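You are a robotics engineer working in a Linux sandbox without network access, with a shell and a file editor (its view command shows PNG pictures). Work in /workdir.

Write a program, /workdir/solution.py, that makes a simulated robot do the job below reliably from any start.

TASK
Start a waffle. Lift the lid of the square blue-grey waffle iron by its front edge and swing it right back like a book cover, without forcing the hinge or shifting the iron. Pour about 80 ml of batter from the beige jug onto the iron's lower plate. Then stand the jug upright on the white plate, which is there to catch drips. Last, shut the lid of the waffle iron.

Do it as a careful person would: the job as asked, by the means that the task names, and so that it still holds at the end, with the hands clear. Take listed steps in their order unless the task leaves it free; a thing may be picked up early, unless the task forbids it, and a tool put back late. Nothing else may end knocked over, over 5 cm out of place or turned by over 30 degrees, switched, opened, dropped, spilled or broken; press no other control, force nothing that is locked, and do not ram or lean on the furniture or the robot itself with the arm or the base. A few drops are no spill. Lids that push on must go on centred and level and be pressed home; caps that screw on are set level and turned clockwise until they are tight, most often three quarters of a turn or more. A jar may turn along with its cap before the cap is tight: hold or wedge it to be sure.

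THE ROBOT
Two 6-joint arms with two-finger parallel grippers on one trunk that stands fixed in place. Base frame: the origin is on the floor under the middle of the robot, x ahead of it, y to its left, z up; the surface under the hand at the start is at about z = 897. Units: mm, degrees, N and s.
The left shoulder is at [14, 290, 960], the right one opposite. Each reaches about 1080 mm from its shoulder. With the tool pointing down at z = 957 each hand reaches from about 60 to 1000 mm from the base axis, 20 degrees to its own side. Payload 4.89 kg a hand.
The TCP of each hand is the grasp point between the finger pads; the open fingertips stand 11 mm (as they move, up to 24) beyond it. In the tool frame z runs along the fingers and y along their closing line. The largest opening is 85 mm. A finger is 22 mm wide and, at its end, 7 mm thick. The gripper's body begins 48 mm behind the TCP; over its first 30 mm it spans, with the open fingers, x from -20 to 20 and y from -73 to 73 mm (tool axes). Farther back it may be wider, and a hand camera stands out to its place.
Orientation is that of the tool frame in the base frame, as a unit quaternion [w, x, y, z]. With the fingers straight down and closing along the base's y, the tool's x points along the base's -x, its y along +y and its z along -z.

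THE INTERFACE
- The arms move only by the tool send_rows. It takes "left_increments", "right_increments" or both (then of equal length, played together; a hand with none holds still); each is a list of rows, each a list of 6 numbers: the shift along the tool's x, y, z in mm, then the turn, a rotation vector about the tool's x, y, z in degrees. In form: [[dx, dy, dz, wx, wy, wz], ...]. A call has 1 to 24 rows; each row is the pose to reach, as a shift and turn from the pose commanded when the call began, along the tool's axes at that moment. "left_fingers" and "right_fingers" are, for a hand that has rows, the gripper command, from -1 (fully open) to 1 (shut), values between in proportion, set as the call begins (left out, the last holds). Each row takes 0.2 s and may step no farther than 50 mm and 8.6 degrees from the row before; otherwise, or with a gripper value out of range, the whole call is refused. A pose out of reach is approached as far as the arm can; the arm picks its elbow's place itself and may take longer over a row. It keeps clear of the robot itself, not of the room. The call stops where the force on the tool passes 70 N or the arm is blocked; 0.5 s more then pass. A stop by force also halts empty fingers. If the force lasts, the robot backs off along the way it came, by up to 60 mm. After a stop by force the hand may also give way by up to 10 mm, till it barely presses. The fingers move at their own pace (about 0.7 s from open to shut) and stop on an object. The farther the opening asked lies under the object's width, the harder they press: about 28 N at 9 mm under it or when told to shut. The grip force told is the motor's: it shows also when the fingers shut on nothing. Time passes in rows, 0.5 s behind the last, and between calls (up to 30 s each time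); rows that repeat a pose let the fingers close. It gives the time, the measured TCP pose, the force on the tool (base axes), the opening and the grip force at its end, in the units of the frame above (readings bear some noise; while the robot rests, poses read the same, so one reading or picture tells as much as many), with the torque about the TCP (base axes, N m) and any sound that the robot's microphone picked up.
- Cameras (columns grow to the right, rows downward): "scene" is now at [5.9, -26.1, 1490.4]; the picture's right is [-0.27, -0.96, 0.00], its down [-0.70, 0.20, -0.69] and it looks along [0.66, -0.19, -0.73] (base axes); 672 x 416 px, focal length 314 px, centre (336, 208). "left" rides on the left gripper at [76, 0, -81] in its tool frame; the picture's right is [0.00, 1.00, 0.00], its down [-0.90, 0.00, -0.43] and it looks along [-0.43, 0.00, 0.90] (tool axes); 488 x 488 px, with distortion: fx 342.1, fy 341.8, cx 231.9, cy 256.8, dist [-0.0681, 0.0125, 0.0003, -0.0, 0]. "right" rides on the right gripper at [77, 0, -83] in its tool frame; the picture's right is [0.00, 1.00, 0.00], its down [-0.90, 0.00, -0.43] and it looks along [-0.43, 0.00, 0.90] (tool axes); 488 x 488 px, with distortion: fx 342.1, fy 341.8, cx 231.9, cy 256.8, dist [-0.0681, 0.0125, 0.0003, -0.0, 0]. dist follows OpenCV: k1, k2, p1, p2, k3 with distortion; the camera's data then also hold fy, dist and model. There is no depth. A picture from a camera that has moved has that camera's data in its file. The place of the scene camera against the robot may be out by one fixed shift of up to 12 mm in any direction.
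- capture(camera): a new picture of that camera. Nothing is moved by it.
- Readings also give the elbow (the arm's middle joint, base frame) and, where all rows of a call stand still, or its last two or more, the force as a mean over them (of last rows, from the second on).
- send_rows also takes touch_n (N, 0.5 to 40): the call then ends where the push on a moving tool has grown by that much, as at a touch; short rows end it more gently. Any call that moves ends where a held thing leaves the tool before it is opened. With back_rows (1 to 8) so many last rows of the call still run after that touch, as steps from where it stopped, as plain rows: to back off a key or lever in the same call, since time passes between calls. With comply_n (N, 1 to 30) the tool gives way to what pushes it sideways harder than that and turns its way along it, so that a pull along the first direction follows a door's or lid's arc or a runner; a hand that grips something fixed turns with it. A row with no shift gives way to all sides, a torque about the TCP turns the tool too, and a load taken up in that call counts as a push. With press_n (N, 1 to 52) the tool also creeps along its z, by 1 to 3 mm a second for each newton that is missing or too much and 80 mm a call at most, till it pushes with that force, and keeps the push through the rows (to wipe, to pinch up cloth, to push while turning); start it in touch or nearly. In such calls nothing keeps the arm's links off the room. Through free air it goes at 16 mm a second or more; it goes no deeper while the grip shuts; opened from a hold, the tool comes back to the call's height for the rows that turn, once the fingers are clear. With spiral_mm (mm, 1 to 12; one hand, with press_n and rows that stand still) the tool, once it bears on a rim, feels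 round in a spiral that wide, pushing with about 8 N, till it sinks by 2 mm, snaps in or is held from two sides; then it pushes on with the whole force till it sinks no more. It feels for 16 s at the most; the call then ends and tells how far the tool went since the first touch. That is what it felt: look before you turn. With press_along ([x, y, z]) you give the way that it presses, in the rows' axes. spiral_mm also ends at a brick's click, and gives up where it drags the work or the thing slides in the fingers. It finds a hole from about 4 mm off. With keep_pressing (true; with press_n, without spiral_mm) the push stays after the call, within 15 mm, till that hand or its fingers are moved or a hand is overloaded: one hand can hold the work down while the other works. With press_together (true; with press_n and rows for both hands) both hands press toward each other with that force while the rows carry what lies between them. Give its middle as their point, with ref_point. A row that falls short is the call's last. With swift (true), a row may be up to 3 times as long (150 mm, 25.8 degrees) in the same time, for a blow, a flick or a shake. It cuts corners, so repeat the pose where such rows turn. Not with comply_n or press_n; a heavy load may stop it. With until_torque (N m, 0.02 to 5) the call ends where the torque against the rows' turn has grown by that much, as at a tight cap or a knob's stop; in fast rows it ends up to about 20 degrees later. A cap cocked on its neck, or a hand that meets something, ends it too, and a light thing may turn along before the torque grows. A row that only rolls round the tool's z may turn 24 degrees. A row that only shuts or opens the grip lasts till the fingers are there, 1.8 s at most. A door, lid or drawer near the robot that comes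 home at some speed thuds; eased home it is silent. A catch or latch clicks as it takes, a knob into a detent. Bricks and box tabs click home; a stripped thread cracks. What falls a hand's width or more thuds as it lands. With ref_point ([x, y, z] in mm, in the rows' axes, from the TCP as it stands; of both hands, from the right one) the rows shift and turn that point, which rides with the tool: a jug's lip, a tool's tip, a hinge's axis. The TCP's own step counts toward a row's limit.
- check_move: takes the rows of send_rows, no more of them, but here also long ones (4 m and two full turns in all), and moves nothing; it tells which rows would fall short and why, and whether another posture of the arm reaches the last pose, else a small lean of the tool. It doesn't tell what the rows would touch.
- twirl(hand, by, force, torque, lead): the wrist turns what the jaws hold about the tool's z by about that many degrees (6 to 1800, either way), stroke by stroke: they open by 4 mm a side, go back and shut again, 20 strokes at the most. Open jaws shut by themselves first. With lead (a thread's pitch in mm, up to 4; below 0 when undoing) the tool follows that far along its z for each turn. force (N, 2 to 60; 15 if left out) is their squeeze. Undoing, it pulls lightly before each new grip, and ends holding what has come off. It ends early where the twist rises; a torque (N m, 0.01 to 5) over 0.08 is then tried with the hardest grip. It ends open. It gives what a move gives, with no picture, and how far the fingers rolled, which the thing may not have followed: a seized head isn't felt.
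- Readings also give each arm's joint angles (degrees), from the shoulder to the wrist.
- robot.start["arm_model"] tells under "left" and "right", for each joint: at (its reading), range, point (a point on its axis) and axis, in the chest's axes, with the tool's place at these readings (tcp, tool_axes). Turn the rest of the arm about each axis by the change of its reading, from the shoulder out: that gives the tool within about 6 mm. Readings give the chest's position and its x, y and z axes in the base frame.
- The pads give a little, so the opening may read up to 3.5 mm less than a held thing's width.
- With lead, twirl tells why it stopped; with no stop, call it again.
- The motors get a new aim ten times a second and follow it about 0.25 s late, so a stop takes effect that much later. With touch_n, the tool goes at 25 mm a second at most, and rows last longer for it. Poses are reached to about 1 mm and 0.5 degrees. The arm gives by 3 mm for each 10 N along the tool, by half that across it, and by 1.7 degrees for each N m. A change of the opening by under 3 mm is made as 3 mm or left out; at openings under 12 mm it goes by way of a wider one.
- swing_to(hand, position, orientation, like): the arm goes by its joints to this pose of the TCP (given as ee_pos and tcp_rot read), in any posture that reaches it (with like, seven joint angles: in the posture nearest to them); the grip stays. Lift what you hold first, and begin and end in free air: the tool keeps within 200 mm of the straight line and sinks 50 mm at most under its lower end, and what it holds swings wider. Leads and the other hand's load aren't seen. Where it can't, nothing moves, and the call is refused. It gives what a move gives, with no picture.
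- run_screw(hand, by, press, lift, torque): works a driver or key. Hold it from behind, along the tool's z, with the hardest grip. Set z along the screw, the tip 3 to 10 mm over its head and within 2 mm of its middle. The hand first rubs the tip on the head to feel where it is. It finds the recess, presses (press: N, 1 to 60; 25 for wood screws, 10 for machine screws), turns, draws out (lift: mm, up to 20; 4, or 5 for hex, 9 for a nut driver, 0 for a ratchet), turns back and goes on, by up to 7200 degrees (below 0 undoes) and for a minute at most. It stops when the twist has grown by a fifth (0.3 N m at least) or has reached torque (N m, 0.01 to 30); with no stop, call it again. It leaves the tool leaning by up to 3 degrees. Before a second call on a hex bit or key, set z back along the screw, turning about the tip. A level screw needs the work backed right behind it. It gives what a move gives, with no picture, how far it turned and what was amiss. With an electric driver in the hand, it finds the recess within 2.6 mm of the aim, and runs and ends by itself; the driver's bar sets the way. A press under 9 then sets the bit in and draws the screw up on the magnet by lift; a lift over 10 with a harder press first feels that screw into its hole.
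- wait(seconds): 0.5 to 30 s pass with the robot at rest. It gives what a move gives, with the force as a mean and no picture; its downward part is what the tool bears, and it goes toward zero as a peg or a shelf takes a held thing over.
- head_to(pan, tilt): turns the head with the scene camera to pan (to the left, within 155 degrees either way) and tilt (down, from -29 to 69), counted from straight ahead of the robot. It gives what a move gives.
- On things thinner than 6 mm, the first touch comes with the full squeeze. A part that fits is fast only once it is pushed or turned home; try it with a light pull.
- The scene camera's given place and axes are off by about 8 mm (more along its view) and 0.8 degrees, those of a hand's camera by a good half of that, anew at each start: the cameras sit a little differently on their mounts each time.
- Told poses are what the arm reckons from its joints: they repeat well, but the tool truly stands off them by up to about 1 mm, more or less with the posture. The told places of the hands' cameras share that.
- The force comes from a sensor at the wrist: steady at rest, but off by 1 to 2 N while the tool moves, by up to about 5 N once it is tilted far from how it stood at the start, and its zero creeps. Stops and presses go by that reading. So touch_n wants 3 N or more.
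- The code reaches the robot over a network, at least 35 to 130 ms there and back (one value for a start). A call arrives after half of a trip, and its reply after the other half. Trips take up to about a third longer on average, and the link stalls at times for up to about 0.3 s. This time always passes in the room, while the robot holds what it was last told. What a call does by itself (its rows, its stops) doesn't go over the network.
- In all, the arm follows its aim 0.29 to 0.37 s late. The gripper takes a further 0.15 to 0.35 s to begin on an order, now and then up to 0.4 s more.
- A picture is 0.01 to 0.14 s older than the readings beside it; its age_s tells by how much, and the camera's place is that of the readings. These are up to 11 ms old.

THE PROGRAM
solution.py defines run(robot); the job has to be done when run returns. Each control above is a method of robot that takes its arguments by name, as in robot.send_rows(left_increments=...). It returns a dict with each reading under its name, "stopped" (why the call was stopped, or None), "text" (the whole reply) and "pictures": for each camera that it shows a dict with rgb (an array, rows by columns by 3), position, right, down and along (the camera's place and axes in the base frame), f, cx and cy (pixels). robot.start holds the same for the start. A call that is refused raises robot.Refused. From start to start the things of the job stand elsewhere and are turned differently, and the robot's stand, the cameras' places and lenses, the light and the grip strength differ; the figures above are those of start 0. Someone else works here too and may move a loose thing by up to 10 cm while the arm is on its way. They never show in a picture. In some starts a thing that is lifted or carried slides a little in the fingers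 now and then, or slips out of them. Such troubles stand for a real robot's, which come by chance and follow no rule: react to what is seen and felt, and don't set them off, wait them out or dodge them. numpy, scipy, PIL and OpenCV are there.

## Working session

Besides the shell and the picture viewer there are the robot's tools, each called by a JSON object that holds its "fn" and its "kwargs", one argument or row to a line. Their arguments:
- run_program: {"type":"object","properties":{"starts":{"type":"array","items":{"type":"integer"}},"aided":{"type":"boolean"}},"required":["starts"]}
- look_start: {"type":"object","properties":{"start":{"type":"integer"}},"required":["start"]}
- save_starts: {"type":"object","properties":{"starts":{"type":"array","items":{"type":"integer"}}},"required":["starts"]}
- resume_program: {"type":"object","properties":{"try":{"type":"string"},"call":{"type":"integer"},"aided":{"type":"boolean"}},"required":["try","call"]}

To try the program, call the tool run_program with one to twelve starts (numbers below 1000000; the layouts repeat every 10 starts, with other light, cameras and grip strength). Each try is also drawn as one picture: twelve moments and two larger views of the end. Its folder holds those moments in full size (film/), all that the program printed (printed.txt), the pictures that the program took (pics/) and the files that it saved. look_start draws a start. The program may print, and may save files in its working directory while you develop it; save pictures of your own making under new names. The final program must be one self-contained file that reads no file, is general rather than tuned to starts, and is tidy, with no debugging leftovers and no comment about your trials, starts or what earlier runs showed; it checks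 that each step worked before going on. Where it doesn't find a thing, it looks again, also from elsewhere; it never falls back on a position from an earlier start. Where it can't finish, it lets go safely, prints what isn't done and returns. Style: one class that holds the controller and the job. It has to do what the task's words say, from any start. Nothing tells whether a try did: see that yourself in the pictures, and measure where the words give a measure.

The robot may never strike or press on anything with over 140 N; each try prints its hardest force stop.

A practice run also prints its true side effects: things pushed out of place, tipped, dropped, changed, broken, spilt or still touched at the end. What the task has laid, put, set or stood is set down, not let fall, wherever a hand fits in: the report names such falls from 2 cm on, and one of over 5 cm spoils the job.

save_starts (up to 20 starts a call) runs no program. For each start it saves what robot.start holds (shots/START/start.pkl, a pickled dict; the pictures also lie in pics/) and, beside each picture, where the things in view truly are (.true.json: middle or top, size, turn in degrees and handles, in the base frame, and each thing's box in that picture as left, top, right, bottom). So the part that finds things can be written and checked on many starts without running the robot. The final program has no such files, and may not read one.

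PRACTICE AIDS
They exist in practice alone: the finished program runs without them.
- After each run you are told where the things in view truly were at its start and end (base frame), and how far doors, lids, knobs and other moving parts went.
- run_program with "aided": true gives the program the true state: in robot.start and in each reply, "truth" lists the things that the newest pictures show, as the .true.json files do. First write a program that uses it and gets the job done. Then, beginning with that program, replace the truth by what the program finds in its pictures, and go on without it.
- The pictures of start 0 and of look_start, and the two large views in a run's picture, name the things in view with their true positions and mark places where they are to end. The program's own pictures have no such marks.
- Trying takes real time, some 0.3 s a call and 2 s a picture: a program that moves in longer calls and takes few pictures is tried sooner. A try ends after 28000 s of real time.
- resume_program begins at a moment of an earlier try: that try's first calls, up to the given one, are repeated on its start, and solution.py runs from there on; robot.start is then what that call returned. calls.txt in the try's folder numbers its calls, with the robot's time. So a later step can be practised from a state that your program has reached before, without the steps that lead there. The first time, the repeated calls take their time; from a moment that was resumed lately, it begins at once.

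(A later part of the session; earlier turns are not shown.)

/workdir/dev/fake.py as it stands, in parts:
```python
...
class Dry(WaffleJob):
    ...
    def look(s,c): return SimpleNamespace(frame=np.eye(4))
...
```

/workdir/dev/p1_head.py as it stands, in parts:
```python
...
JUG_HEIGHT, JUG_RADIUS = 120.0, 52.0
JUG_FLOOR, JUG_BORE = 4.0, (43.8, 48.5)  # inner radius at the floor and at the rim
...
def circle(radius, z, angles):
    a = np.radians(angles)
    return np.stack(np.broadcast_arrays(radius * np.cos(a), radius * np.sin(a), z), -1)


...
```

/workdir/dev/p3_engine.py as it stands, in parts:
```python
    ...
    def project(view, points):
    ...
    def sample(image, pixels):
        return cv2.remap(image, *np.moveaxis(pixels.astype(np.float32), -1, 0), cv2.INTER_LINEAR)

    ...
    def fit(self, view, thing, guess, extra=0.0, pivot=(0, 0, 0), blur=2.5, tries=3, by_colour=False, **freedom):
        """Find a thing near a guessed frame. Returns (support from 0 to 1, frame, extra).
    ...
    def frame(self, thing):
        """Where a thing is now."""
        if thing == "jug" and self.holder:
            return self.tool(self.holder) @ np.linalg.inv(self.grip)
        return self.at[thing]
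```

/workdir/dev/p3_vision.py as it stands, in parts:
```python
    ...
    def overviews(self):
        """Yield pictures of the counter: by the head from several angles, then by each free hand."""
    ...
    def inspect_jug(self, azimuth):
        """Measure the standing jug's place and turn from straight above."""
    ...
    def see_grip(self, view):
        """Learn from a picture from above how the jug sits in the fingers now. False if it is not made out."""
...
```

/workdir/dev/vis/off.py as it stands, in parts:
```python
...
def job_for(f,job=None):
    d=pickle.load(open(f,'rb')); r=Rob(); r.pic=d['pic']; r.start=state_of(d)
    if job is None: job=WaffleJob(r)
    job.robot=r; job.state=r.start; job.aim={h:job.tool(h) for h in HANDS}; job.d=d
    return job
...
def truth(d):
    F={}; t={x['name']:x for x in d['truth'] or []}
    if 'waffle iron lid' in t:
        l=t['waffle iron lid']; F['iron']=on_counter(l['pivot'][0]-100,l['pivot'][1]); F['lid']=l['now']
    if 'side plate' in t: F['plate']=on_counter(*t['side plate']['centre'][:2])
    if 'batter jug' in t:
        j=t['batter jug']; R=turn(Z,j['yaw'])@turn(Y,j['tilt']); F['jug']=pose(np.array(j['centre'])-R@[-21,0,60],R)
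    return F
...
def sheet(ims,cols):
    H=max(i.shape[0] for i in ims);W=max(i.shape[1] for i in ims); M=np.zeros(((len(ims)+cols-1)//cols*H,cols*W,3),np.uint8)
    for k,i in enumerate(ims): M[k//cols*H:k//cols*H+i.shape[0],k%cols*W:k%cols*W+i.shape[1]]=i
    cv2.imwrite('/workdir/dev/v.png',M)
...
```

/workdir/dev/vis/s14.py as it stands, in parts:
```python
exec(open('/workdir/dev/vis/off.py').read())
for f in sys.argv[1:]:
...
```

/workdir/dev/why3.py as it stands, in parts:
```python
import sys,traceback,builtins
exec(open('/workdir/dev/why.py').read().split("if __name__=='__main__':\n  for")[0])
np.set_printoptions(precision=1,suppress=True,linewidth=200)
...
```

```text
truly, parts that move: waffle iron lid turns from 0 (shut) to 100 (open) degrees: -0 at the start, -0 to 98.3 on the way, -0 at the end; gas button slides from 0 (shut) to 5 (open) mm: -0 at the start, -0 to -0 on the way, -0 at the end; citrus press ram slides from 0 (shut) to 70 (open) mm: -0 at the start, -0 to -0 on the way, -0 at the end; sandwich press switch turns from -7 (shut) to 7 (open) degrees: -7 at the start, -7 to -7 on the way, -7 at the end; citrus press lever turns from 0 (shut) to 90 (open) degrees: -0 at the start, -0 to -0 on the way, -0 at the end; sandwich press lid turns from 0 (shut) to 100 (open) degrees: -0 at the start, -0 to -0 on the way, -0 at the end; waffle iron switch turns from -25 (shut) to 25 (open) degrees: -25 at the start, -25 to -25 on the way, -25 at the end; tableware top drawer slides from 0 (shut) to 440 (open) mm: 0 at the start, 0 to 0 on the way, 0 at the end
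19 inspect iron 0.68 -0.07 err [ 1.1 -2.6  0.4] yaw -0.4 lid true -0.0
19 done: find the iron, the jug and the plate
   lid plan ('left', (35, 0, 1, 0))
26 confirm iron 0.48 -0.0 err [-1.2 -1.9  0.3] yaw -0.2 lid true -0.0
78 confirm iron 0.82 97.95 err [-1.8 -1.   1.6] yaw -0.2 lid true 97.6
   lid force 5.5
78 done: open the lid
83 inspect jug 0.57 0.31 err [ 0.2 -1.   0. ] yaw 2.3 tilt 0.0 true 0
   jug plan 35 left (90, 'azimuth', -28)
104 confirm jug 0.58 0 err [ 0.6 -0.9  0.6] yaw -1.0 tilt 0.0 true 0
112    width 12.3
129 see grip 0.77 0 err [-1.   0.8 -1.6] yaw 0.3 tilt 0.1 true 1 | grip [ 0.8 -5.   1.9] [0.  0.  1.7] w 12.3
129 level 0.52 39.66 err [-0.7  1.5 -1.3] yaw 0.3 tilt 0.8 true 1 | grip [ 1. -5.  1.] [ 0.1 -0.8  1.7] w 12.3
143 inspect iron 0.74 99.33 err [-1.8  1.1  0.6] yaw 0.2 lid true 97.6
154    width 12.9
160    width 12.3
   onset 58.21 tilt 61.62 true 61 width 12.3
194 see grip 0.73 0 err [-0.9  0.9 -1.2] yaw 0.1 tilt 0.3 true 1 | grip [ 1.6 -6.   1.5] [0.  0.  1.9] w 12.3
194 level 0.55 34.02 err [-1.   1.3 -1.1] yaw 0.1 tilt 0.3 true 1 | grip [ 1.8 -6.   1. ] [ 0.1 -0.4  1.9] w 12.3
   poured 36 of 222; excess 0.64
   onset 60.99 tilt 65.3 true 65 width 12.3
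245 see grip 0.79 0 err [-0.9  1.  -1. ] yaw -0.1 tilt 0.1 true 0 | grip [ 1.4 -6.1  1.6] [0.  0.  1.8] w 12.3
245 level 0.6 27.48 err [-0.9  1.4 -0.8] yaw -0.1 tilt 0.4 true 0 | grip [ 1.5 -6.1  1.3] [ 0.  -0.4  1.8] w 12.3
   poured 77 of 222; excess 0.86
Poured 77 ml.
253 done: pour the batter
258    width 11.5
264 see grip 0.76 0 err [-1.7  2.5 -0.6] yaw 0.7 tilt 0.2 true 2 | grip [ 3.5 -2.1  0.2] [0.  0.  0.1] w 11.5
264 inspect plate 0.73 0 err [-0.6  2.2]
285 see grip 0.72 0 err [-1.6  1.9 -0.9] yaw 0.5 tilt 0.2 true 2 | grip [ 3.4 -3.2  0.3] [0.  0.  0.7] w 11.5
285 inspect plate 0.55 0 err [-0.8  2.1]
   landed stopped in row 16 (l [-0.2  0.6 -0.4] 11.5
316 inspect jug 0.7 0.65 err [ 1.  -1.6  0. ] yaw -0.5 tilt 0.0 true 0
318 inspect plate 0.89 0 err [ 1.5 -2.4]
318 done: stand the jug on the plate
   lid plan ('left', (60, 0, -1, -15))
324 confirm iron 0.79 97.66 err [ 1.2 -1.6  1.7] yaw 0.2 lid true 97.9
374 confirm iron 0.56 -0.2 err [ 0.6 -2.2  1.9] yaw -0.2 lid true -0.0
   lid force 9.6
374 done: shut the lid

start 109: the program ran to its end; ended at 446 s after 183 calls; force stops 0; side effects: batter jug tipped; spilled 145 ml or g; batter jug was dropped, not set down; something was spilt; picture: runs/020_start109/film.png
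truly, at the start (base frame, mm): waffle iron lid middle [766.0, 100.0, 979.0], turned to -0.0 degrees (shut 0.0, open 100.0); batter jug middle [501.0, -47.0, 957.0], turned -130.0 degrees; waffle iron middle [761.0, 100.0, 929.0], turned -90.0 degrees; side plate middle [516.0, 246.0, 908.0], turned 5.0 degrees; sandwich middle [527.0, 469.0, 931.0], turned -90.0 degrees
truly, at the end (base frame, mm): waffle iron lid middle [896.0, 100.0, 1069.0], turned to 98.0 degrees (shut 0.0, open 100.0); batter jug middle [348.0, -59.0, 39.0], turned 70.0 degrees; waffle iron middle [761.0, 100.0, 929.0], turned -90.0 degrees; side plate middle [516.0, 246.0, 908.0], turned 5.0 degrees; soda bottle cap middle [710.0, -635.0, 1110.0], turned 90.0 degrees; sandwich middle [528.0, 468.0, 931.0], turned -90.0 degrees; sandwich board middle [530.0, 469.0, 903.0], turned -90.0 degrees
truly, parts that move: waffle iron lid turns from 0 (shut) to 100 (open) degrees: -0 at the start, -0 to 98 on the way, 98 at the end; citrus press ram slides from 0 (shut) to 70 (open) mm: -0 at the start, -0 to -0 on the way, -0 at the end; waffle iron switch turns from -25 (shut) to 25 (open) degrees: -25 at the start, -25 to -25 on the way, -25 at the end; sandwich press switch turns from -7 (shut) to 7 (open) degrees: -7 at the start, -7 to -7 on the way, -7 at the end; citrus press lever turns from 0 (shut) to 90 (open) degrees: -0 at the start, -0 to -0 on the way, -0 at the end; sandwich press lid turns from 0 (shut) to 100 (open) degrees: -0 at the start, -0 to -0 on the way, -0 at the end; tableware top drawer slides from 0 (shut) to 440 (open) mm: 0 at the start, 0 to 0 on the way, 0 at the end; soda maker head slides from 0 (shut) to 110 (open) mm: 0.5 at the start, 0.5 to 0.5 on the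 way, 0.5 at the end
9 97.78 err [-0.8 -0.1  1.7] yaw 0.2 lid true 97.6
   lid force 6.4
84 done: open the lid
90 inspect jug 0.7 0.56 err [-0.9  0.2  0. ] yaw 0.2 tilt 0.0 true 0
   jug plan 34 left (90, 'azimuth', -40)
110 confirm jug 0.68 0 err [0.6 0.5 1. ] yaw -0.2 tilt 0.0 true 0
118    width 12.5
120    width 11.7
134 see grip 0.79 0 err [-0.5  1.1  0.3] yaw -0.7 tilt 0.2 true 2 | grip [ 1.4  0.4 -1. ] [-0.   0.  -1.2] w 11.7
134 level 0.54 42.3 err [ 0.4 -0.6 -0.1] yaw -0.7 tilt 1.7 true 2 | grip [ 1.  -0.1  0.1] [-1.6  1.  -1.3] w 11.7
147 inspect iron 0.78 98.35 err [2.1 1.3 1.4] yaw 0.3 lid true 97.6
178    width 11.2
   onset 56.96 tilt 60.27 true 60 width 11.2
181    width 11.7
199 see grip 0.76 0 err [-0.3  0.5  0.2] yaw -0.4 tilt 0.2 true 2 | grip [ 1.9  7.8 -0.8] [ 0.   0.  -3.8] w 11.7
199 level 0.54 36.15 err [ 0.7 -0.5 -0.1] yaw -0.4 tilt 1.4 true 2 | grip [1.6 7.6 0.1] [-0.9  0.9 -3.8] w 11.7
   poured 40 of 239; excess 0.35
209    width 12.7
211    width 13.3
214    width 13.5
221    width 14.0
   onset 59.92 tilt 63.54 true 58 width 14.0
237    width 13.5
247 see grip 0.75 0 err [-1.7 -2.  -1.5] yaw -1.1 tilt 0.1 true 3 | grip [ 1.6 15.9  1.2] [ 0.  0. -9.] w 13.5
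247 level 0.58 35.81 err [ 1.3 -1.  -1.2] yaw -1.2 tilt 2.9 true 3 | grip [ 1.7 15.  -0.2] [-2.9 -0.7 -9. ] w 13.5
   poured 42 of 239; excess 3.45
   onset 60.09 tilt 65.04 true 60 width 13.5
295 see grip 0.81 0 err [ 1.1 -2.9 -2. ] yaw 0.7 tilt 0.2 true 3 | grip [ 1.7 17.   3. ] [  0.    0.  -11.7] w 13.5
295 level 0.62 35.19 err [ 0.4 -1.  -1.3] yaw 0.8 tilt 1.8 true 3 | grip [ 2.3 17.1  1. ] [  0.5  -1.9 -11.7] w 13.5
   poured 46 of 239; excess 4.64
310    width 13.3
   onset 60.4 tilt 66.54 true 63 width 13.3
330    width 13.5
345 see grip 0.78 0 err [ 0.3 -3.8 -2. ] yaw 0.3 tilt 0.1 true 4 | grip [ 1.5 18.2  4.3] [  0.    0.  -14.2] w 13.5
345 level 0.62 30.52 err [-0.1 -0.4 -0.7] yaw 0.2 tilt 3.2 true 4 | grip [ 2.4 18.   0.7] [ -0.   -3.3 -14.2] w 13.5
   poured 75 of 239; excess 3.74
Poured 75 ml.
352 done: pour the batter
365 see grip 0.38 0 err [ 1.9  2.4 -3.4] yaw -0.9 tilt 0.3 true 4 | grip [ 6.1 14.1  5. ] [  0.    0.  -12.3] w 13.3
365 inspect plate 0.82 0 err [-0.8  1.4]
375    width 13.3
   landed stopped in row 13 (l [-0.4  0.8  3.9] 10.9
395 inspect jug 0.13 0.07 err [160.7 306.6 926. ] yaw -91.4 tilt 0.0 true 88
398 inspect jug 0.16 0.16 err [153.6 340.  926. ] yaw -144.5 tilt 0.0 true 88
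Stopped, as the jug was not found. Not done: stand the jug on the plate; shut the lid.

start 110: the program ran to its end; ended at 400 s after 158 calls; force stops 0; side effects: none; picture: runs/020_start110/film.png
truly, at the start (base frame, mm): waffle iron lid middle [716.0, 50.0, 979.0], turned to -0.0 degrees (shut 0.0, open 100.0); batter jug middle [538.0, -257.0, 957.0], turned -100.0 degrees; waffle iron middle [711.0, 50.0, 929.0], turned -90.0 degrees; side plate middle [490.0, 150.0, 908.0], turned 90.0 degrees; citrus press ram middle [720.0, -280.0, 1161.0], slid to -0.0 (shut 0.0, open 70.0)
truly, at the end (base frame, mm): waffle iron lid middle [716.0, 50.0, 979.0], turned to -0.0 degrees (shut 0.0, open 100.0); batter jug middle [471.0, 172.0, 965.0], turned -45.0 degrees; waffle iron middle [711.0, 50.0, 929.0], turned -90.0 degrees; side plate middle [490.0, 150.0, 908.0], turned 90.0 degrees; soda bottle cap middle [660.0, -685.0, 1110.0], turned 90.0 degrees; gas button middle [710.0, -560.0, 1289.0], slid to -0.0 (shut 0.0, open 5.0); soda maker head middle [716.0, -560.0, 1262.0], slid to 0.5 (shut 0.0, open 110.0); sandwich middle [477.0, 419.0, 931.0], turned -90.0 degrees; soda bottle middle [660.0, -685.0, 1006.0], turned 90.0 degrees; sandwich board middle [480.0, 419.0, 903.0], turned -90.0 degrees
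truly, parts that move: waffle iron lid turns from 0 (shut) to 100 (open) degrees: -0 at the start, -0 to 98.6 on the way, -0 at the end; citrus press ram slides from 0 (shut) to 70 (open) mm: -0 at the start, -0 to -0 on the way, -0 at the end; gas button slides from 0 (shut) to 5 (open) mm: -0 at the start, -0 to -0 on the way, -0 at the end; soda maker head slides from 0 (shut) to 110 (open) mm: 0.5 at the start, 0.5 to 0.5 on the way, 0.5 at the end; sandwich press switch turns from -7 (shut) to 7 (open) degrees: -7 at the start, -7 to -7 on the way, -7 at the end; citrus press lever turns from 0 (shut) to 90 (open) degrees: -0 at the start, -0 to -0 on the way, -0 at the end; sandwich press lid turns from 0 (shut) to 100 (open) degrees: -0 at the start, -0 to -0 on the way, -0 at the end; waffle iron switch turns from -25 (shut) to 25 (open) degrees: -25 at the start, -25 to -25 on the way, -25 at the end
17 inspect iron 0.61 0.05 err [1.2 0.3 0.4] yaw 0.1 lid true -0.0
17 done: find the iron, the jug and the plate
   lid plan ('left', (35, 0, 1, 0))
25 confirm iron 0.58 -0.15 err [-0.5 -1.   0.7] yaw -0.0 lid true -0.0
75 confirm iron 0.8 97.9 err [-1.2 -1.   1.3] yaw -0.0 lid true 97.6
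   lid force 5.6
75 done: open the lid
87 inspect jug 0.67 0.45 err [-0.2 -0.6  0. ] yaw -0.2 tilt 0.0 true 0
   jug plan 34 right (90, 'azimuth', -10)
105 confirm jug 0.6 0 err [1.1 0.  0.6] yaw -0.1 tilt 0.0 true 0
113    width 12.4
132 see grip 0.67 0 err [ 1.  -1.2 -0.6] yaw 0.3 tilt 0.5 true 1 | grip [-1.  -0.6  1.2] [-0.   0.  -0.3] w 12.4
132 level 0.78 42.42 err [ 1.  -0.7 -0.4] yaw 0.3 tilt 0.7 true 1 | grip [-0.9 -0.7  0.7] [-0.3 -0.4 -0.3] w 12.4
142 inspect iron 0.76 97.69 err [0.9 0.5 1.6] yaw -0.0 lid true 97.6
   onset 56.9 tilt 60.21 true 60 width 12.4
189 see grip 0.68 0 err [ 0.  -1.1 -0.3] yaw 0.1 tilt 0.0 true 1 | grip [-0.8 -0.8  0.7] [-0.   0.  -0.1] w 12.4
189 level 0.7 35.5 err [ 0.1 -0.6 -0.2] yaw 0.1 tilt 0.5 true 1 | grip [-0.7 -0.9  0.3] [-0.3 -0.4 -0.1] w 12.4
   poured 44 of 240; excess -0.04
   onset 60.25 tilt 63.09 true 62 width 12.4
219    width 12.0
222    width 12.4
234 see grip 0.67 0 err [ 0.6 -1.2 -0.5] yaw -0.1 tilt 0.3 true 1 | grip [-0.9 -0.6  0.5] [-0.   0.  -0.2] w 12.4
234 level 0.75 31.42 err [ 1.1 -0.9 -0.5] yaw -0.1 tilt 0.7 true 1 | grip [-0.9 -0.7  0.5] [-0.5 -0.  -0.2] w 12.4
   poured 70 of 240; excess 0.76
248    width 12.0
   onset 62.33 tilt 63.89 true 64 width 12.0
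280 see grip 0.67 0 err [ 0.5 -1.5 -0.2] yaw 0.2 tilt 0.4 true 1 | grip [-0.6 -0.8  0.5] [-0.  0.  0.] w 12.0
280 level 0.78 28.9 err [ 0.9 -1.6 -0.3] yaw 0.2 tilt 0.7 true 1 | grip [-0.6 -0.9  0.7] [-0.3  0.2  0. ] w 12.0
   poured 86 of 240; excess 0.22
Poured 86 ml.
285 done: pour the batter
295 see grip 0.74 0 err [-0.   1.  -0.4] yaw -0.3 tilt 0.1 true 0 | grip [ 0.3 -1.3 -0. ] [-0.   0.   0.1] w 12.0
295 inspect plate 0.52 0 err [1.1 1.2]
   landed stopped in row 17 (r [ 0.1  0.1 -0.2] 12.0
328 inspect jug 0.6 0.43 err [0.9 0.  0. ] yaw -0.4 tilt 0.0 true 0
331 inspect plate 0.89 0 err [0.9 0.9]
331 done: stand the jug on the plate
   lid plan ('right', (48, 0, -1, -15))
344 confirm iron 0.84 98.42 err [0.1 0.3 2.1] yaw -0.0 lid true 98.1
392 confirm iron 0.56 0.2 err [1.2 0.7 0.7] yaw 0.3 lid true -0.0
   lid force 15.0
392 done: shut the lid

start 111: the program ran to its end; ended at 371 s after 147 calls; force stops 0; side effects: none; picture: runs/020_start111/film.png
truly, at the start (base frame, mm): waffle iron lid middle [766.0, 100.0, 979.0], turned to -0.0 degrees (shut 0.0, open 100.0); batter jug middle [477.0, -96.0, 957.0], turned -106.0 degrees; waffle iron middle [761.0, 100.0, 929.0], turned -90.0 degrees; side plate middle [505.0, 223.0, 908.0], turned -6.0 degrees
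truly, at the end (base frame, mm): waffle iron lid middle [766.0, 100.0, 979.0], turned to -0.0 degrees (shut 0.0, open 100.0); batter jug middle [500.0, 243.0, 965.0], turned -69.0 degrees; waffle iron middle [761.0, 100.0, 929.0], turned -90.0 degrees; side plate middle [505.0, 223.0, 908.0], turned -6.0 degrees; sandwich middle [527.0, 469.0, 931.0], turned -90.0 degrees; soda bottle cap middle [710.0, -635.0, 1110.0], turned 90.0 degrees; sandwich board middle [530.0, 469.0, 903.0], turned -90.0 degrees
truly, parts that move: waffle iron lid turns from 0 (shut) to 100 (open) degrees: -0 at the start, -0 to 97.9 on the way, -0 at the end; waffle iron switch turns from -25 (shut) to 25 (open) degrees: -25 at the start, -25 to -25 on the way, -25 at the end; citrus press ram slides from 0 (shut) to 70 (open) mm: -0 at the start, -0 to -0 on the way, -0 at the end; sandwich press switch turns from -7 (shut) to 7 (open) degrees: -7 at the start, -7 to -7 on the way, -7 at the end; citrus press lever turns from 0 (shut) to 90 (open) degrees: -0 at the start, -0 to -0 on the way, -0 at the end; sandwich press lid turns from 0 (shut) to 100 (open) degrees: -0 at the start, -0 to -0 on the way, -0 at the end; tableware top drawer slides from 0 (shut) to 440 (open) mm: 0 at the start, 0 to 0 on the way, 0 at the end; toaster lever slides from 0 (shut) to 76 (open) mm: -0 at the start, -0 to -0 on the way, -0 at the end
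18 inspect iron 0.56 0.08 err [ 0.4 -0.9 -0.5] yaw 0.1 lid true -0.0
18 done: find the iron, the jug and the plate
   lid plan ('left', (35, 0, 1, 0))
25 confirm iron 0.6 -0.05 err [ 0.3 -0.  -0.3] yaw 0.1 lid true -0.0
76 confirm iron 0.82 97.78 err [-1.2 -0.6  1.1] yaw 0.1 lid true 97.4
   lid force 5.9
76 done: open the lid
87 inspect jug 0.68 0.47 err [-1.1  0.6  0. ] yaw -0.1 tilt 0.0 true 0
   jug plan 22 left (90, 'azimuth', -16)
107 confirm jug 0.51 0 err [-1.   1.1  0.3] yaw -0.7 tilt 0.0 true 0
116    width 12.4
136 see grip 0.76 0 err [-0.1 -0.4  0.3] yaw -0.1 tilt 0.4 true 1 | grip [-0.7 -2.5 -0.3] [-0.   0.  -0.5] w 12.4
136 level 0.51 44.12 err [ 0.4 -0.3  0.4] yaw -0.1 tilt 0.6 true 1 | grip [-0.6 -2.6 -0.7] [-0.4 -0.3 -0.5] w 12.4
152 inspect iron 0.74 99.84 err [-1.3  0.5  0.4] yaw 0.2 lid true 97.4
   onset 56.11 tilt 59.36 true 59 width 12.4
189    width 12.0
205 see grip 0.75 0 err [-0.3 -0.7  0.2] yaw 0.1 tilt 0.2 true 0 | grip [-0.7 -2.1 -0.4] [-0.   0.  -0.7] w 12.0
205 level 0.52 38.58 err [ 0.  -0.8  0.1] yaw 0.1 tilt 0.3 true 0 | grip [-0.7 -2.2 -0.2] [-0.3  0.1 -0.7] w 12.0
   poured 36 of 251; excess 0.63
217    width 11.6
232    width 11.2
   onset 58.73 tilt 62.84 true 63 width 11.2
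242    width 11.6
245    width 11.2
258 see grip 0.76 0 err [-1.3  0.4  0.8] yaw -0.8 tilt 0.1 true 3 | grip [ 1.8  7.7 -1.5] [-0.   0.  -4.1] w 11.2
258 level 0.46 27.92 err [ 0.1 -0.1  0.6] yaw -0.8 tilt 1.5 true 3 | grip [ 1.5  7.3 -1. ] [-1.3  0.6 -4.1] w 11.2
   poured 104 of 251; excess -1.36
Poured 104 ml.
267 done: pour the batter
278 see grip 0.74 0 err [-1.1  0.3  0.3] yaw -0.5 tilt 0.1 true 2 | grip [ 2.1  7.8 -1.4] [-0.   0.  -4.2] w 11.2
278 inspect plate 0.45 0 err [0.1 0.4]
   landed stopped in row 16 (l [0.4 0.4 0.8] 11.6
308 inspect jug 0.67 0.69 err [-0.1 -0.5  0. ] yaw 0.5 tilt 0.0 true 0
310 inspect plate 0.88 0 err [ 0.2 -1.2]
310 done: stand the jug on the plate
   lid plan ('left', (60, 0, -1, 0))
315 confirm iron 0.79 97.8 err [ 0.  -0.2 -0. ] yaw 0.2 lid true 97.7
365 confirm iron 0.62 -0.06 err [ 0.3  0.1 -0.4] yaw 0.0 lid true -0.0
   lid force 7.4
365 done: shut the lid
```

View /workdir/runs/020_start109/film.png

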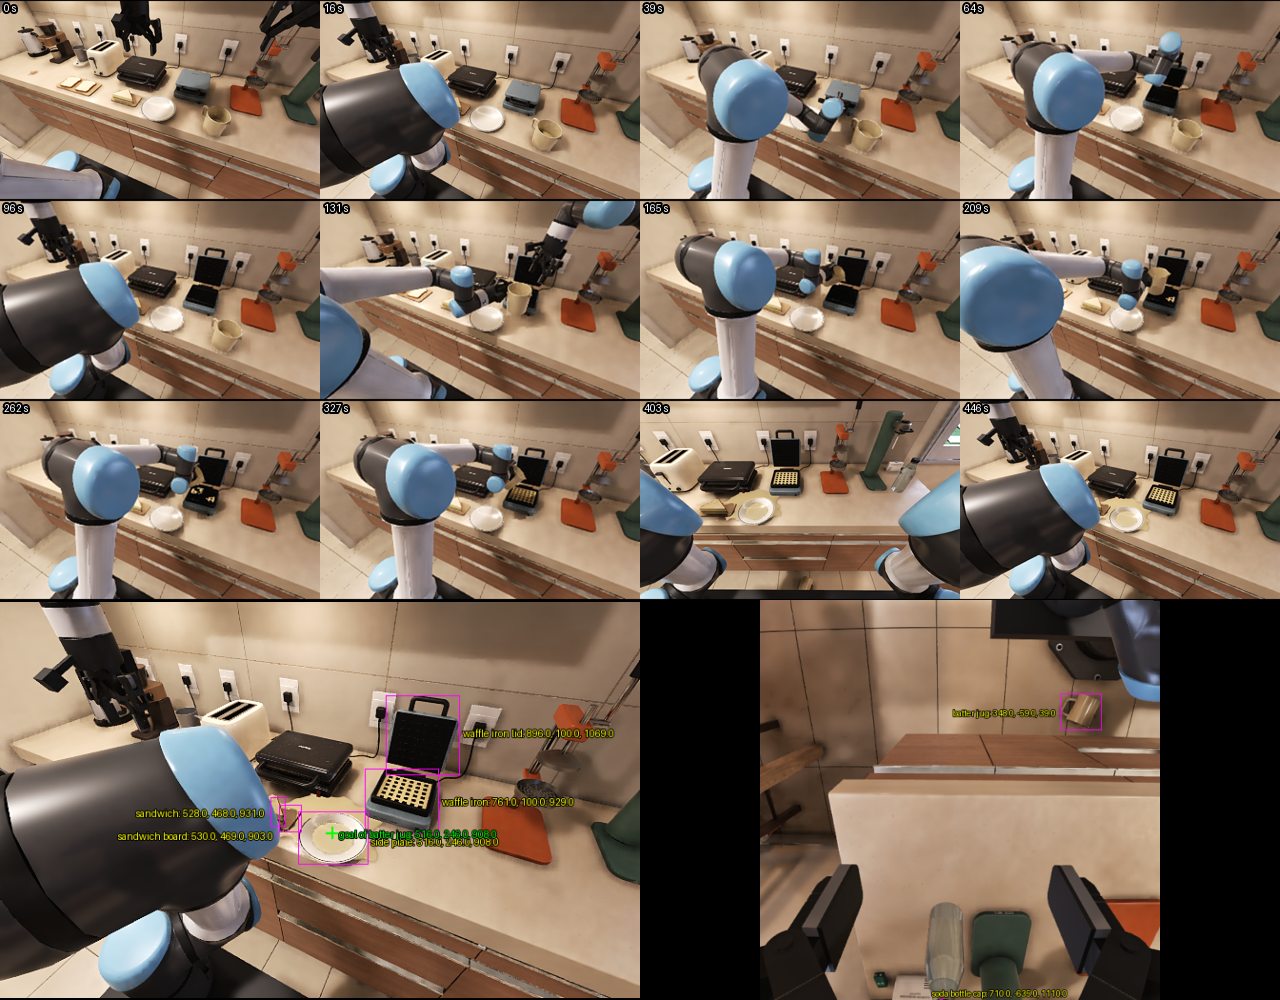

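```bash
cd /workdir/runs/020_start109; ls . film; tail -45 calls.txt | cut -c1-260; head -8 printed.txt
```

```text
.:
01_calibrate.pkl
02_calibrate.pkl
03_overviews.pkl
04_overviews.pkl
05_overviews.pkl
06_overviews.pkl
07_inspect_iron.pkl
08_confirm_lid.pkl
09_confirm_lid.pkl
10_inspect_jug.pkl
11_confirm_jug.pkl
12_read_level.pkl
13_inspect_iron.pkl
14_dbg_pour.pkl
15_read_level.pkl
16_dbg_pour.pkl
17_read_level.pkl
18_dbg_pour.pkl
19_read_level.pkl
20_dbg_pour.pkl
21_read_level.pkl
22_inspect_plate.pkl
23_inspect_jug.pkl
24_inspect_jug.pkl
25_overviews.pkl
26_overviews.pkl
27_overviews.pkl
28_overviews.pkl
29_overviews.pkl
30_overviews.pkl
31_overviews.pkl
32_overviews.pkl
33_overviews.pkl
calls.txt
film
film.png
pics
printed.txt
solution.py

film:
00_0s.png
01_16s.png
02_39s.png
03_64s.png
04_96s.png
05_131s.png
06_165s.png
07_209s.png
08_262s.png
09_327s.png
10_403s.png
11_446s.png
139 344.9 s capture
140 351.2 s send_rows
141 352.1 s send_rows
142 355.2 s send_rows
143 356.1 s send_rows
144 358.1 s send_rows
145 363.7 s send_rows
146 365.0 s send_rows
147 365.1 s capture
148 371.6 s send_rows
149 373.0 s send_rows
150 375.1 s send_rows
151 378.4 s send_rows
152 380.0 s send_rows
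153 382.1 s send_rows
154 386.9 s send_rows
155 390.3 s swing_to
156 391.5 s send_rows
157 395.2 s send_rows
158 395.2 s capture
159 397.9 s send_rows
160 397.9 s capture
161 402.0 s send_rows
162 403.3 s head_to
163 403.4 s capture
164 405.7 s head_to
165 405.8 s capture
166 408.1 s head_to
167 408.2 s capture
168 414.6 s send_rows
169 415.4 s send_rows
170 415.5 s capture
171 418.9 s send_rows
172 419.0 s capture
173 423.0 s send_rows
174 423.1 s capture
175 427.5 s send_rows
176 431.8 s send_rows
177 431.9 s capture
178 434.5 s send_rows
179 434.6 s capture
180 438.6 s send_rows
181 438.6 s capture
182 444.9 s send_rows
183 446.2 s send_rows
27 inspect iron 0.6 0.14 err [-0.1 -0.2 -0.2] yaw 0.2 lid true -0.0
27 done: find the iron, the jug and the plate
   lid plan ('left', (35, 0, 1, 0))
34 confirm iron 0.56 -0.22 err [0.1 1.2 1.1] yaw 0.2 lid true -0.0
84 confirm iron 0.79 97.78 err [-0.8 -0.1  1.7] yaw 0.2 lid true 97.6
   lid force 6.4
84 done: open the lid
90 inspect jug 0.7 0.56 err [-0.9  0.2  0. ] yaw 0.2 tilt 0.0 true 0
```

```bash
cd /workdir; cat dev/pk.py; ls runs/020_start111/*.pkl | head -30; python3 dev/pk.py 3 0.85 runs/020_start109/14_dbg_pour.pkl runs/020_start109/16_dbg_pour.pkl runs/020_start109/20_dbg_pour.pkl runs/020_start111/*dbg_pour.pkl runs/020_start109/21_read_level.pkl
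```

```text
import sys,pickle,cv2,numpy as np
# usage: pk.py cols scale files...   (! = rotate 180)
cols=int(sys.argv[1]); sc=float(sys.argv[2]); ims=[]
for f in sys.argv[3:]:
    rot=f.endswith('!'); f=f.rstrip('!')
    d=pickle.load(open(f,'rb')); i=d['pic']['rgb'][...,::-1]
    if rot: i=i[::-1,::-1]
    i=cv2.resize(np.ascontiguousarray(i),None,fx=sc,fy=sc,interpolation=cv2.INTER_CUBIC if sc>1 else cv2.INTER_AREA)
    cv2.putText(i,f[5:-4],(3,12),0,0.4,(0,255,255),1); ims.append(i)
H=max(i.shape[0] for i in ims);W=max(i.shape[1] for i in ims)
M=np.zeros(((len(ims)+cols-1)//cols*H,cols*W,3),np.uint8)
for k,i in enumerate(ims): M[k//cols*H:k//cols*H+i.shape[0],k%cols*W:k%cols*W+i.shape[1]]=i
cv2.imwrite('/workdir/dev/v.png',M)
runs/020_start111/01_calibrate.pkl
runs/020_start111/02_calibrate.pkl
runs/020_start111/03_overviews.pkl
runs/020_start111/04_inspect_iron.pkl
runs/020_start111/05_confirm_lid.pkl
runs/020_start111/06_confirm_lid.pkl
runs/020_start111/07_inspect_jug.pkl
runs/020_start111/08_confirm_jug.pkl
runs/020_start111/09_read_level.pkl
runs/020_start111/10_inspect_iron.pkl
runs/020_start111/11_dbg_pour.pkl
runs/020_start111/12_read_level.pkl
runs/020_start111/13_dbg_pour.pkl
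runs/020_start111/14_read_level.pkl
runs/020_start111/15_inspect_plate.pkl
runs/020_start111/16_inspect_jug.pkl
runs/020_start111/17_inspect_plate.pkl
runs/020_start111/18_confirm_lid.pkl
runs/020_start111/19_confirm_lid.pkl
```

View /workdir/dev/v.png

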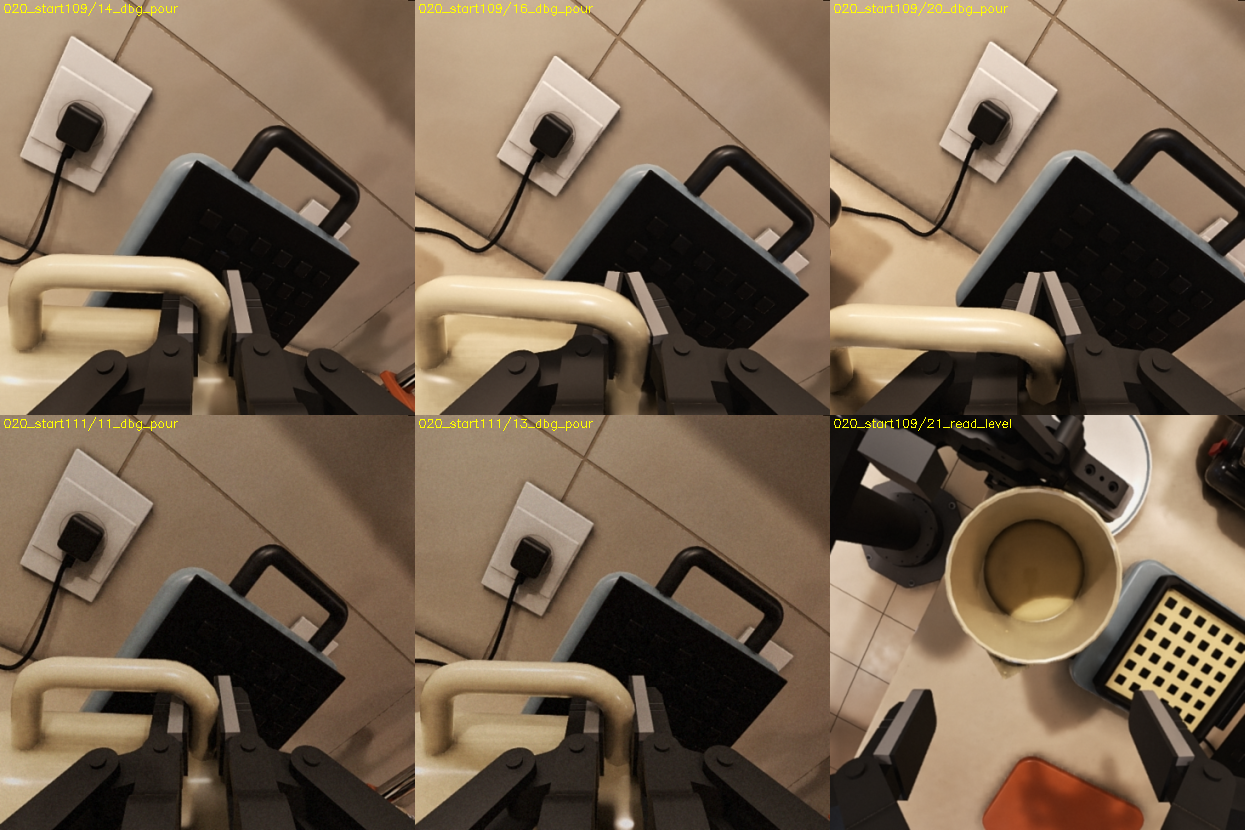

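```bash
cd /workdir; cat dev/vis/off.py; python3 dev/pk.py 3 0.9 runs/020_start111/09_read_level.pkl runs/020_start111/12_read_level.pkl runs/020_start111/14_read_level.pkl runs/020_start101/*read_level.pkl; grep -n "" runs/020_start111/calls.txt | sed -n 72,112p | awk '{printf "%s %s %s | ", $1,$2,$4}'
```

```text
"""offline harness: the real class on saved pictures"""
import sys,pickle,glob,json,time,os
src=''.join(open('/workdir/dev/'+f).read() for f in ('p1_head.py','p2_motion.py','p3_engine.py','p3_vision.py','p4_job.py') if os.path.exists('/workdir/dev/'+f))
exec(src)
class Rob:
    def capture(s,camera): return {'pictures':{camera:s.pic}}
def quat(T):
    q=Rotation.from_matrix(T[:3,:3]).as_quat(); return [q[3],*q[:3]]
def state_of(d):
    st={'t':0}
    for h in HANDS:
        st[h+'_ee_pos']=d['tool'][h][:3,3]; st[h+'_tcp_rot']=quat(d['tool'][h]); st[h+'_grip_width']=d['width'][h]
        st[h+'_joint angles']=[0,0,0,0,0,d.get('sign',{}).get(h,1),0]
    return st
def job_for(f,job=None):
    d=pickle.load(open(f,'rb')); r=Rob(); r.pic=d['pic']; r.start=state_of(d)
    if job is None: job=WaffleJob(r)
    job.robot=r; job.state=r.start; job.aim={h:job.tool(h) for h in HANDS}; job.d=d
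    return job
def job_for_shot(n):
    st=pickle.load(open(f'/workdir/shots/{n}/start.pkl','rb')); r=Rob(); r.pic=st['pictures']['scene']; r.start=st
    job=WaffleJob(r); job.d={'truth':json.load(open(f'/workdir/shots/{n}/pics/000_scene.true.json'))['things'],'cam':'scene'}
    return job
def truth(d):
    F={}; t={x['name']:x for x in d['truth'] or []}
    if 'waffle iron lid' in t:
        l=t['waffle iron lid']; F['iron']=on_counter(l['pivot'][0]-100,l['pivot'][1]); F['lid']=l['now']
    if 'side plate' in t: F['plate']=on_counter(*t['side plate']['centre'][:2])
    if 'batter jug' in t:
        j=t['batter jug']; R=turn(Z,j['yaw'])@turn(Y,j['tilt']); F['jug']=pose(np.array(j['centre'])-R@[-21,0,60],R)
    return F
def err(T,T0):
    return np.r_[T[:3,3]-T0[:3,3],(heading(T[:3,0])-heading(T0[:3,0])+180)%360-180]
def draw(job,view,parts,thing='jug',sc=2,gamma=.7):
    im=cv2.resize((255*(job.robot.pic['rgb'][...,::-1]/255.)**gamma).astype(np.uint8),None,fx=sc,fy=sc,interpolation=cv2.INTER_CUBIC)
    if parts:
        points,pixels,normals,shades,seen=job.contour(view,parts); seen=seen&~job.hidden(view,points,thing,parts)
        for (u,v),s in zip(pixels[seen],shades[seen]):
            cv2.circle(im,(int(((u+.5)*sc-.5)*16),int(((v+.5)*sc-.5)*16)),20,{0:(255,0,255),1:(0,0,255),-1:(255,128,0)}[int(s)],-1,cv2.LINE_AA,4)
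    return im
def sheet(ims,cols):
    H=max(i.shape[0] for i in ims);W=max(i.shape[1] for i in ims); M=np.zeros(((len(ims)+cols-1)//cols*H,cols*W,3),np.uint8)
    for k,i in enumerate(ims): M[k//cols*H:k//cols*H+i.shape[0],k%cols*W:k%cols*W+i.shape[1]]=i
    cv2.imwrite('/workdir/dev/v.png',M)
np.set_printoptions(precision=2,suppress=True,linewidth=200)
72:72 183.4 capture | 73:73 186.1 send_rows | 74:74 189.2 send_rows | 75:75 192.4 send_rows | 76:76 194.9 send_rows | 77:77 200.4 send_rows | 78:78 202.9 send_rows | 79:79 205.0 wait | 80:80 205.0 capture | 81:81 211.3 send_rows | 82:82 213.8 send_rows | 83:83 217.0 send_rows | 84:84 219.5 send_rows | 85:85 222.6 send_rows | 86:86 224.8 send_rows | 87:87 227.2 send_rows | 88:88 229.4 send_rows | 89:89 231.8 send_rows | 90:90 234.0 send_rows | 91:91 236.3 send_rows | 92:92 236.4 capture | 93:93 239.2 send_rows | 94:94 242.2 send_rows | 95:95 245.4 send_rows | 96:96 247.9 send_rows | 97:97 253.4 send_rows | 98:98 255.9 send_rows | 99:99 258.0 wait | 100:100 258.1 capture | 101:101 264.4 send_rows | 102:102 266.9 send_rows | 103:103 269.0 send_rows | 104:104 271.1 send_rows | 105:105 276.7 send_rows | 106:106 278.0 send_rows | 107:107 278.1 capture | 108:108 284.5 send_rows | 109:109 285.8 send_rows | 110:110 287.9 send_rows | 111:111 291.6 send_rows | 112:112 293.3 send_rows | 
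```

View /workdir/dev/v.png

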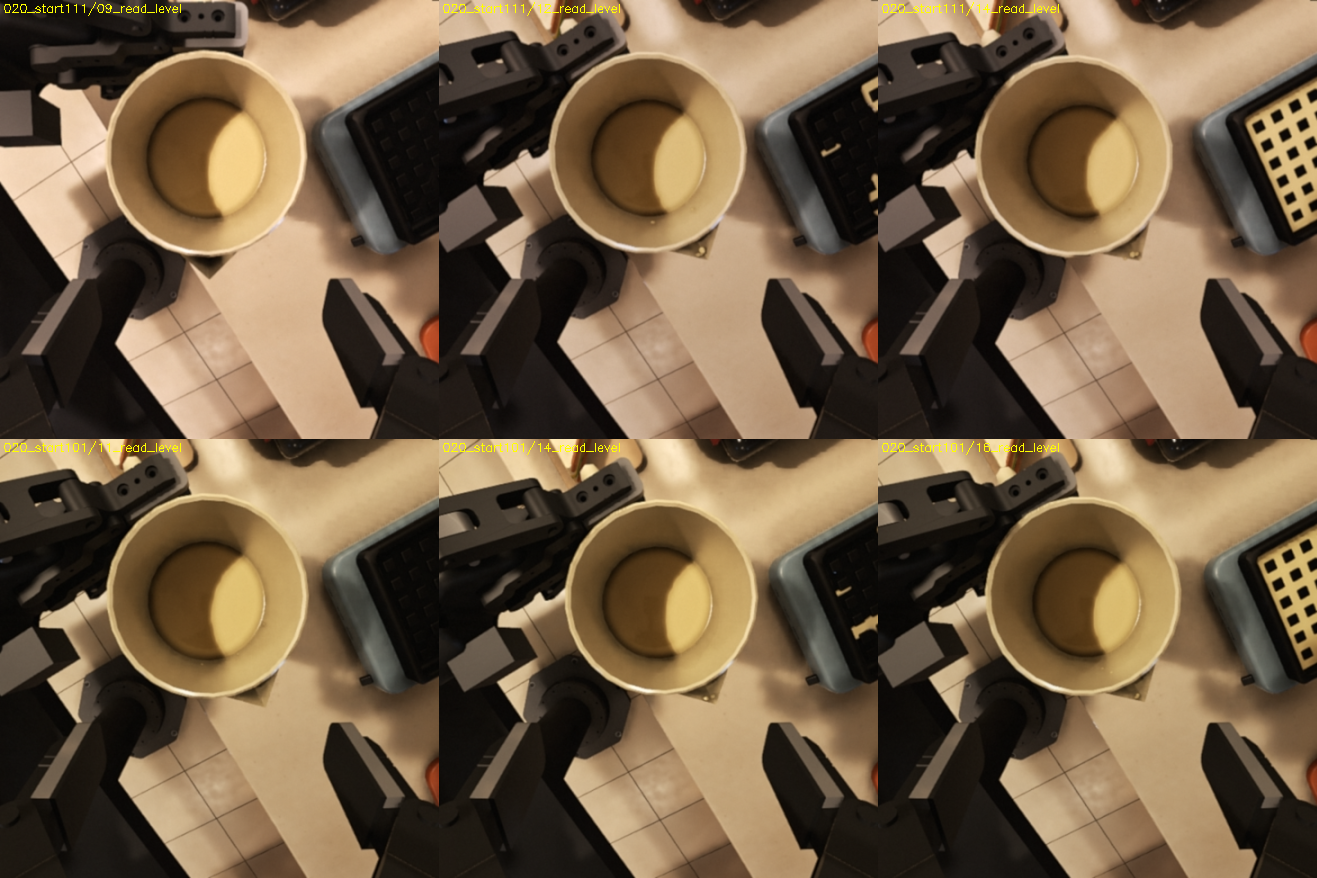

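```bash
cd /workdir; cat > dev/vis/s20.py <<'E'
exec(open('/workdir/dev/vis/off.py').read())
def load(f):
    job=job_for(f); d=job.d; job.mount=d['mount']; job.at=d['at']; job.holder=d['holder']; job.grip=d['grip']; job.lid_angle=d['lid']; job.room=d['at'].get('iron'); job.note=lambda *a:None
    return job, job.look(d['cam'])
if __name__=='__main__':
  ims=[]
  for f in sys.argv[1:]:
    job,view=load(f); job.see_grip(view)
    s,jug,level=job.fit(view,"batter",job.frame("jug"),55,pivot=JUG_HEIGHT*Z,blur=1.5,tries=5,more=(50,2),rx=(6,1),ry=(6,1))
    lv=np.arange(level-18,level+18,0.1); ang=np.arange(0,360,1.)
    rad=np.interp(lv,(JUG_FLOOR,JUG_HEIGHT),JUG_BORE)
    P=(jug[:3,3]+lv[:,None]*jug[:3,2])[:,None]+rad[:,None,None]*circle(1.,0.,ang)[None]
    pol=job.sample(job.robot.pic['rgb'].astype(np.float32),job.project(view,P))[::-1,:,::-1]
    pol=(255*(pol/255)**.7).astype(np.uint8).copy()
    for k in range(0,360,20): pol[180,k:k+5]=(0,0,255)
    cv2.putText(pol,f"{f[9:-15]} {level:.1f} s{s:.2f}",(3,12),0,.45,(255,0,0),1)
    ims.append(pol); print(f,round(s,2),round(float(level),2))
  sheet(ims,3)
E
python3 dev/vis/s20.py runs/020_start111/*read_level.pkl runs/020_start101/*read_level.pkl runs/020_start100/*read_level.pkl
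```

```text
runs/020_start111/09_read_level.pkl 0.51 44.12
runs/020_start111/12_read_level.pkl 0.52 38.58
runs/020_start111/14_read_level.pkl 0.46 27.92
runs/020_start101/11_read_level.pkl 0.5 39.96
runs/020_start101/14_read_level.pkl 0.49 34.09
runs/020_start101/16_read_level.pkl 0.53 28.13
runs/020_start100/09_read_level.pkl 0.8 39.57
runs/020_start100/12_read_level.pkl 0.76 33.55
runs/020_start100/14_read_level.pkl 0.78 27.83
```

View /workdir/dev/v.png

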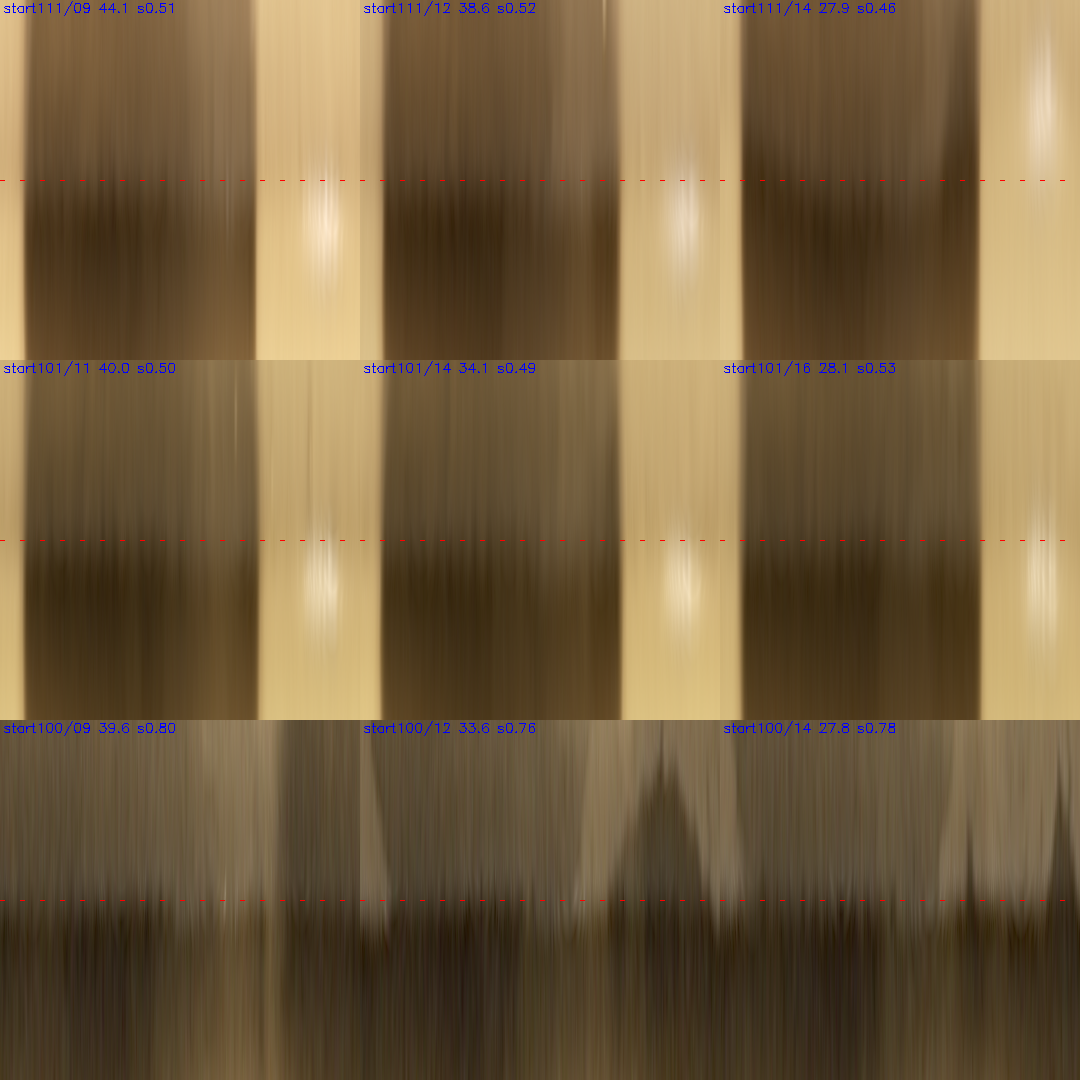

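```bash
cd /workdir; cat > /tmp/t2.py <<'E'
exec(open('/workdir/dev/vis/s20.py').read().split("if __name__")[0])
for r in sorted(glob.glob('runs/020_*')):
    fs=sorted(glob.glob(r+'/*inspect_jug.pkl')); d=pickle.load(open(fs[0],'rb'))
    tr={}
    for f in sorted(glob.glob(r+'/*.pkl')):
        if f>fs[0]: break
        tr.update(truth(pickle.load(open(f,'rb'))))
    print(r,len(glob.glob(r+'/0*overviews.pkl')),{k:(d['at'][k]-tr[k])[:2,3].round().tolist() for k in ('iron','jug','plate')})
E
python3 /tmp/t2.py; ls runs/020_start100/*plate* runs/020_start107/*plate* runs/020_start106/*.pkl;  python3 dev/pk.py 3 0.8 runs/020_start106/03_overviews.pkl $(ls runs/020_start100/*inspect_plate.pkl | head -2) $(ls runs/020_start107/*inspect_plate.pkl | head -2) $(ls runs/020_start102/*inspect_plate.pkl | head -1)
```

```text
runs/020_start100 1 {'iron': [-2.0, 0.0], 'jug': [7.0, -19.0], 'plate': [3.0, -3.0]}
runs/020_start101 1 {'iron': [-0.0, -1.0], 'jug': [-3.0, 3.0], 'plate': [-3.0, 5.0]}
runs/020_start102 1 {'iron': [-1.0, -0.0], 'jug': [-1.0, -2.0], 'plate': [3.0, 0.0]}
runs/020_start103 1 {'iron': [0.0, -0.0], 'jug': [13.0, -8.0], 'plate': [15.0, -7.0]}
runs/020_start104 1 {'iron': [-1.0, 0.0], 'jug': [11.0, -11.0], 'plate': [5.0, -6.0]}
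runs/020_start105 1 {'iron': [-0.0, -1.0], 'jug': [-6.0, -15.0], 'plate': [-7.0, -18.0]}
runs/020_start106 1 {'iron': [-1.0, -1.0], 'jug': [-6.0, 14.0], 'plate': [415.0, -111.0]}
runs/020_start107 1 {'iron': [-1.0, 0.0], 'jug': [6.0, 9.0], 'plate': [5.0, 13.0]}
runs/020_start108 1 {'iron': [-2.0, -1.0], 'jug': [21.0, -9.0], 'plate': [26.0, 2.0]}
runs/020_start109 4 {'iron': [-1.0, -0.0], 'jug': [-2.0, -0.0], 'plate': [-5.0, -1.0]}
runs/020_start110 1 {'iron': [-1.0, -1.0], 'jug': [12.0, -4.0], 'plate': [11.0, -1.0]}
runs/020_start111 1 {'iron': [-1.0, -1.0], 'jug': [7.0, -1.0], 'plate': [11.0, 1.0]}
runs/020_start100/15_inspect_plate.pkl
runs/020_start100/16_inspect_plate.pkl
runs/020_start100/18_inspect_plate.pkl
runs/020_start100/19_inspect_plate.pkl
runs/020_start100/23_inspect_plate.pkl
runs/020_start100/25_inspect_plate.pkl
runs/020_start106/01_calibrate.pkl
runs/020_start106/02_calibrate.pkl
runs/020_start106/03_overviews.pkl
runs/020_start106/04_inspect_iron.pkl
runs/020_start106/05_confirm_lid.pkl
runs/020_start106/06_confirm_lid.pkl
runs/020_start106/07_inspect_jug.pkl
runs/020_start107/16_inspect_plate.pkl
runs/020_start107/17_inspect_plate.pkl
runs/020_start107/19_inspect_plate.pkl
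```

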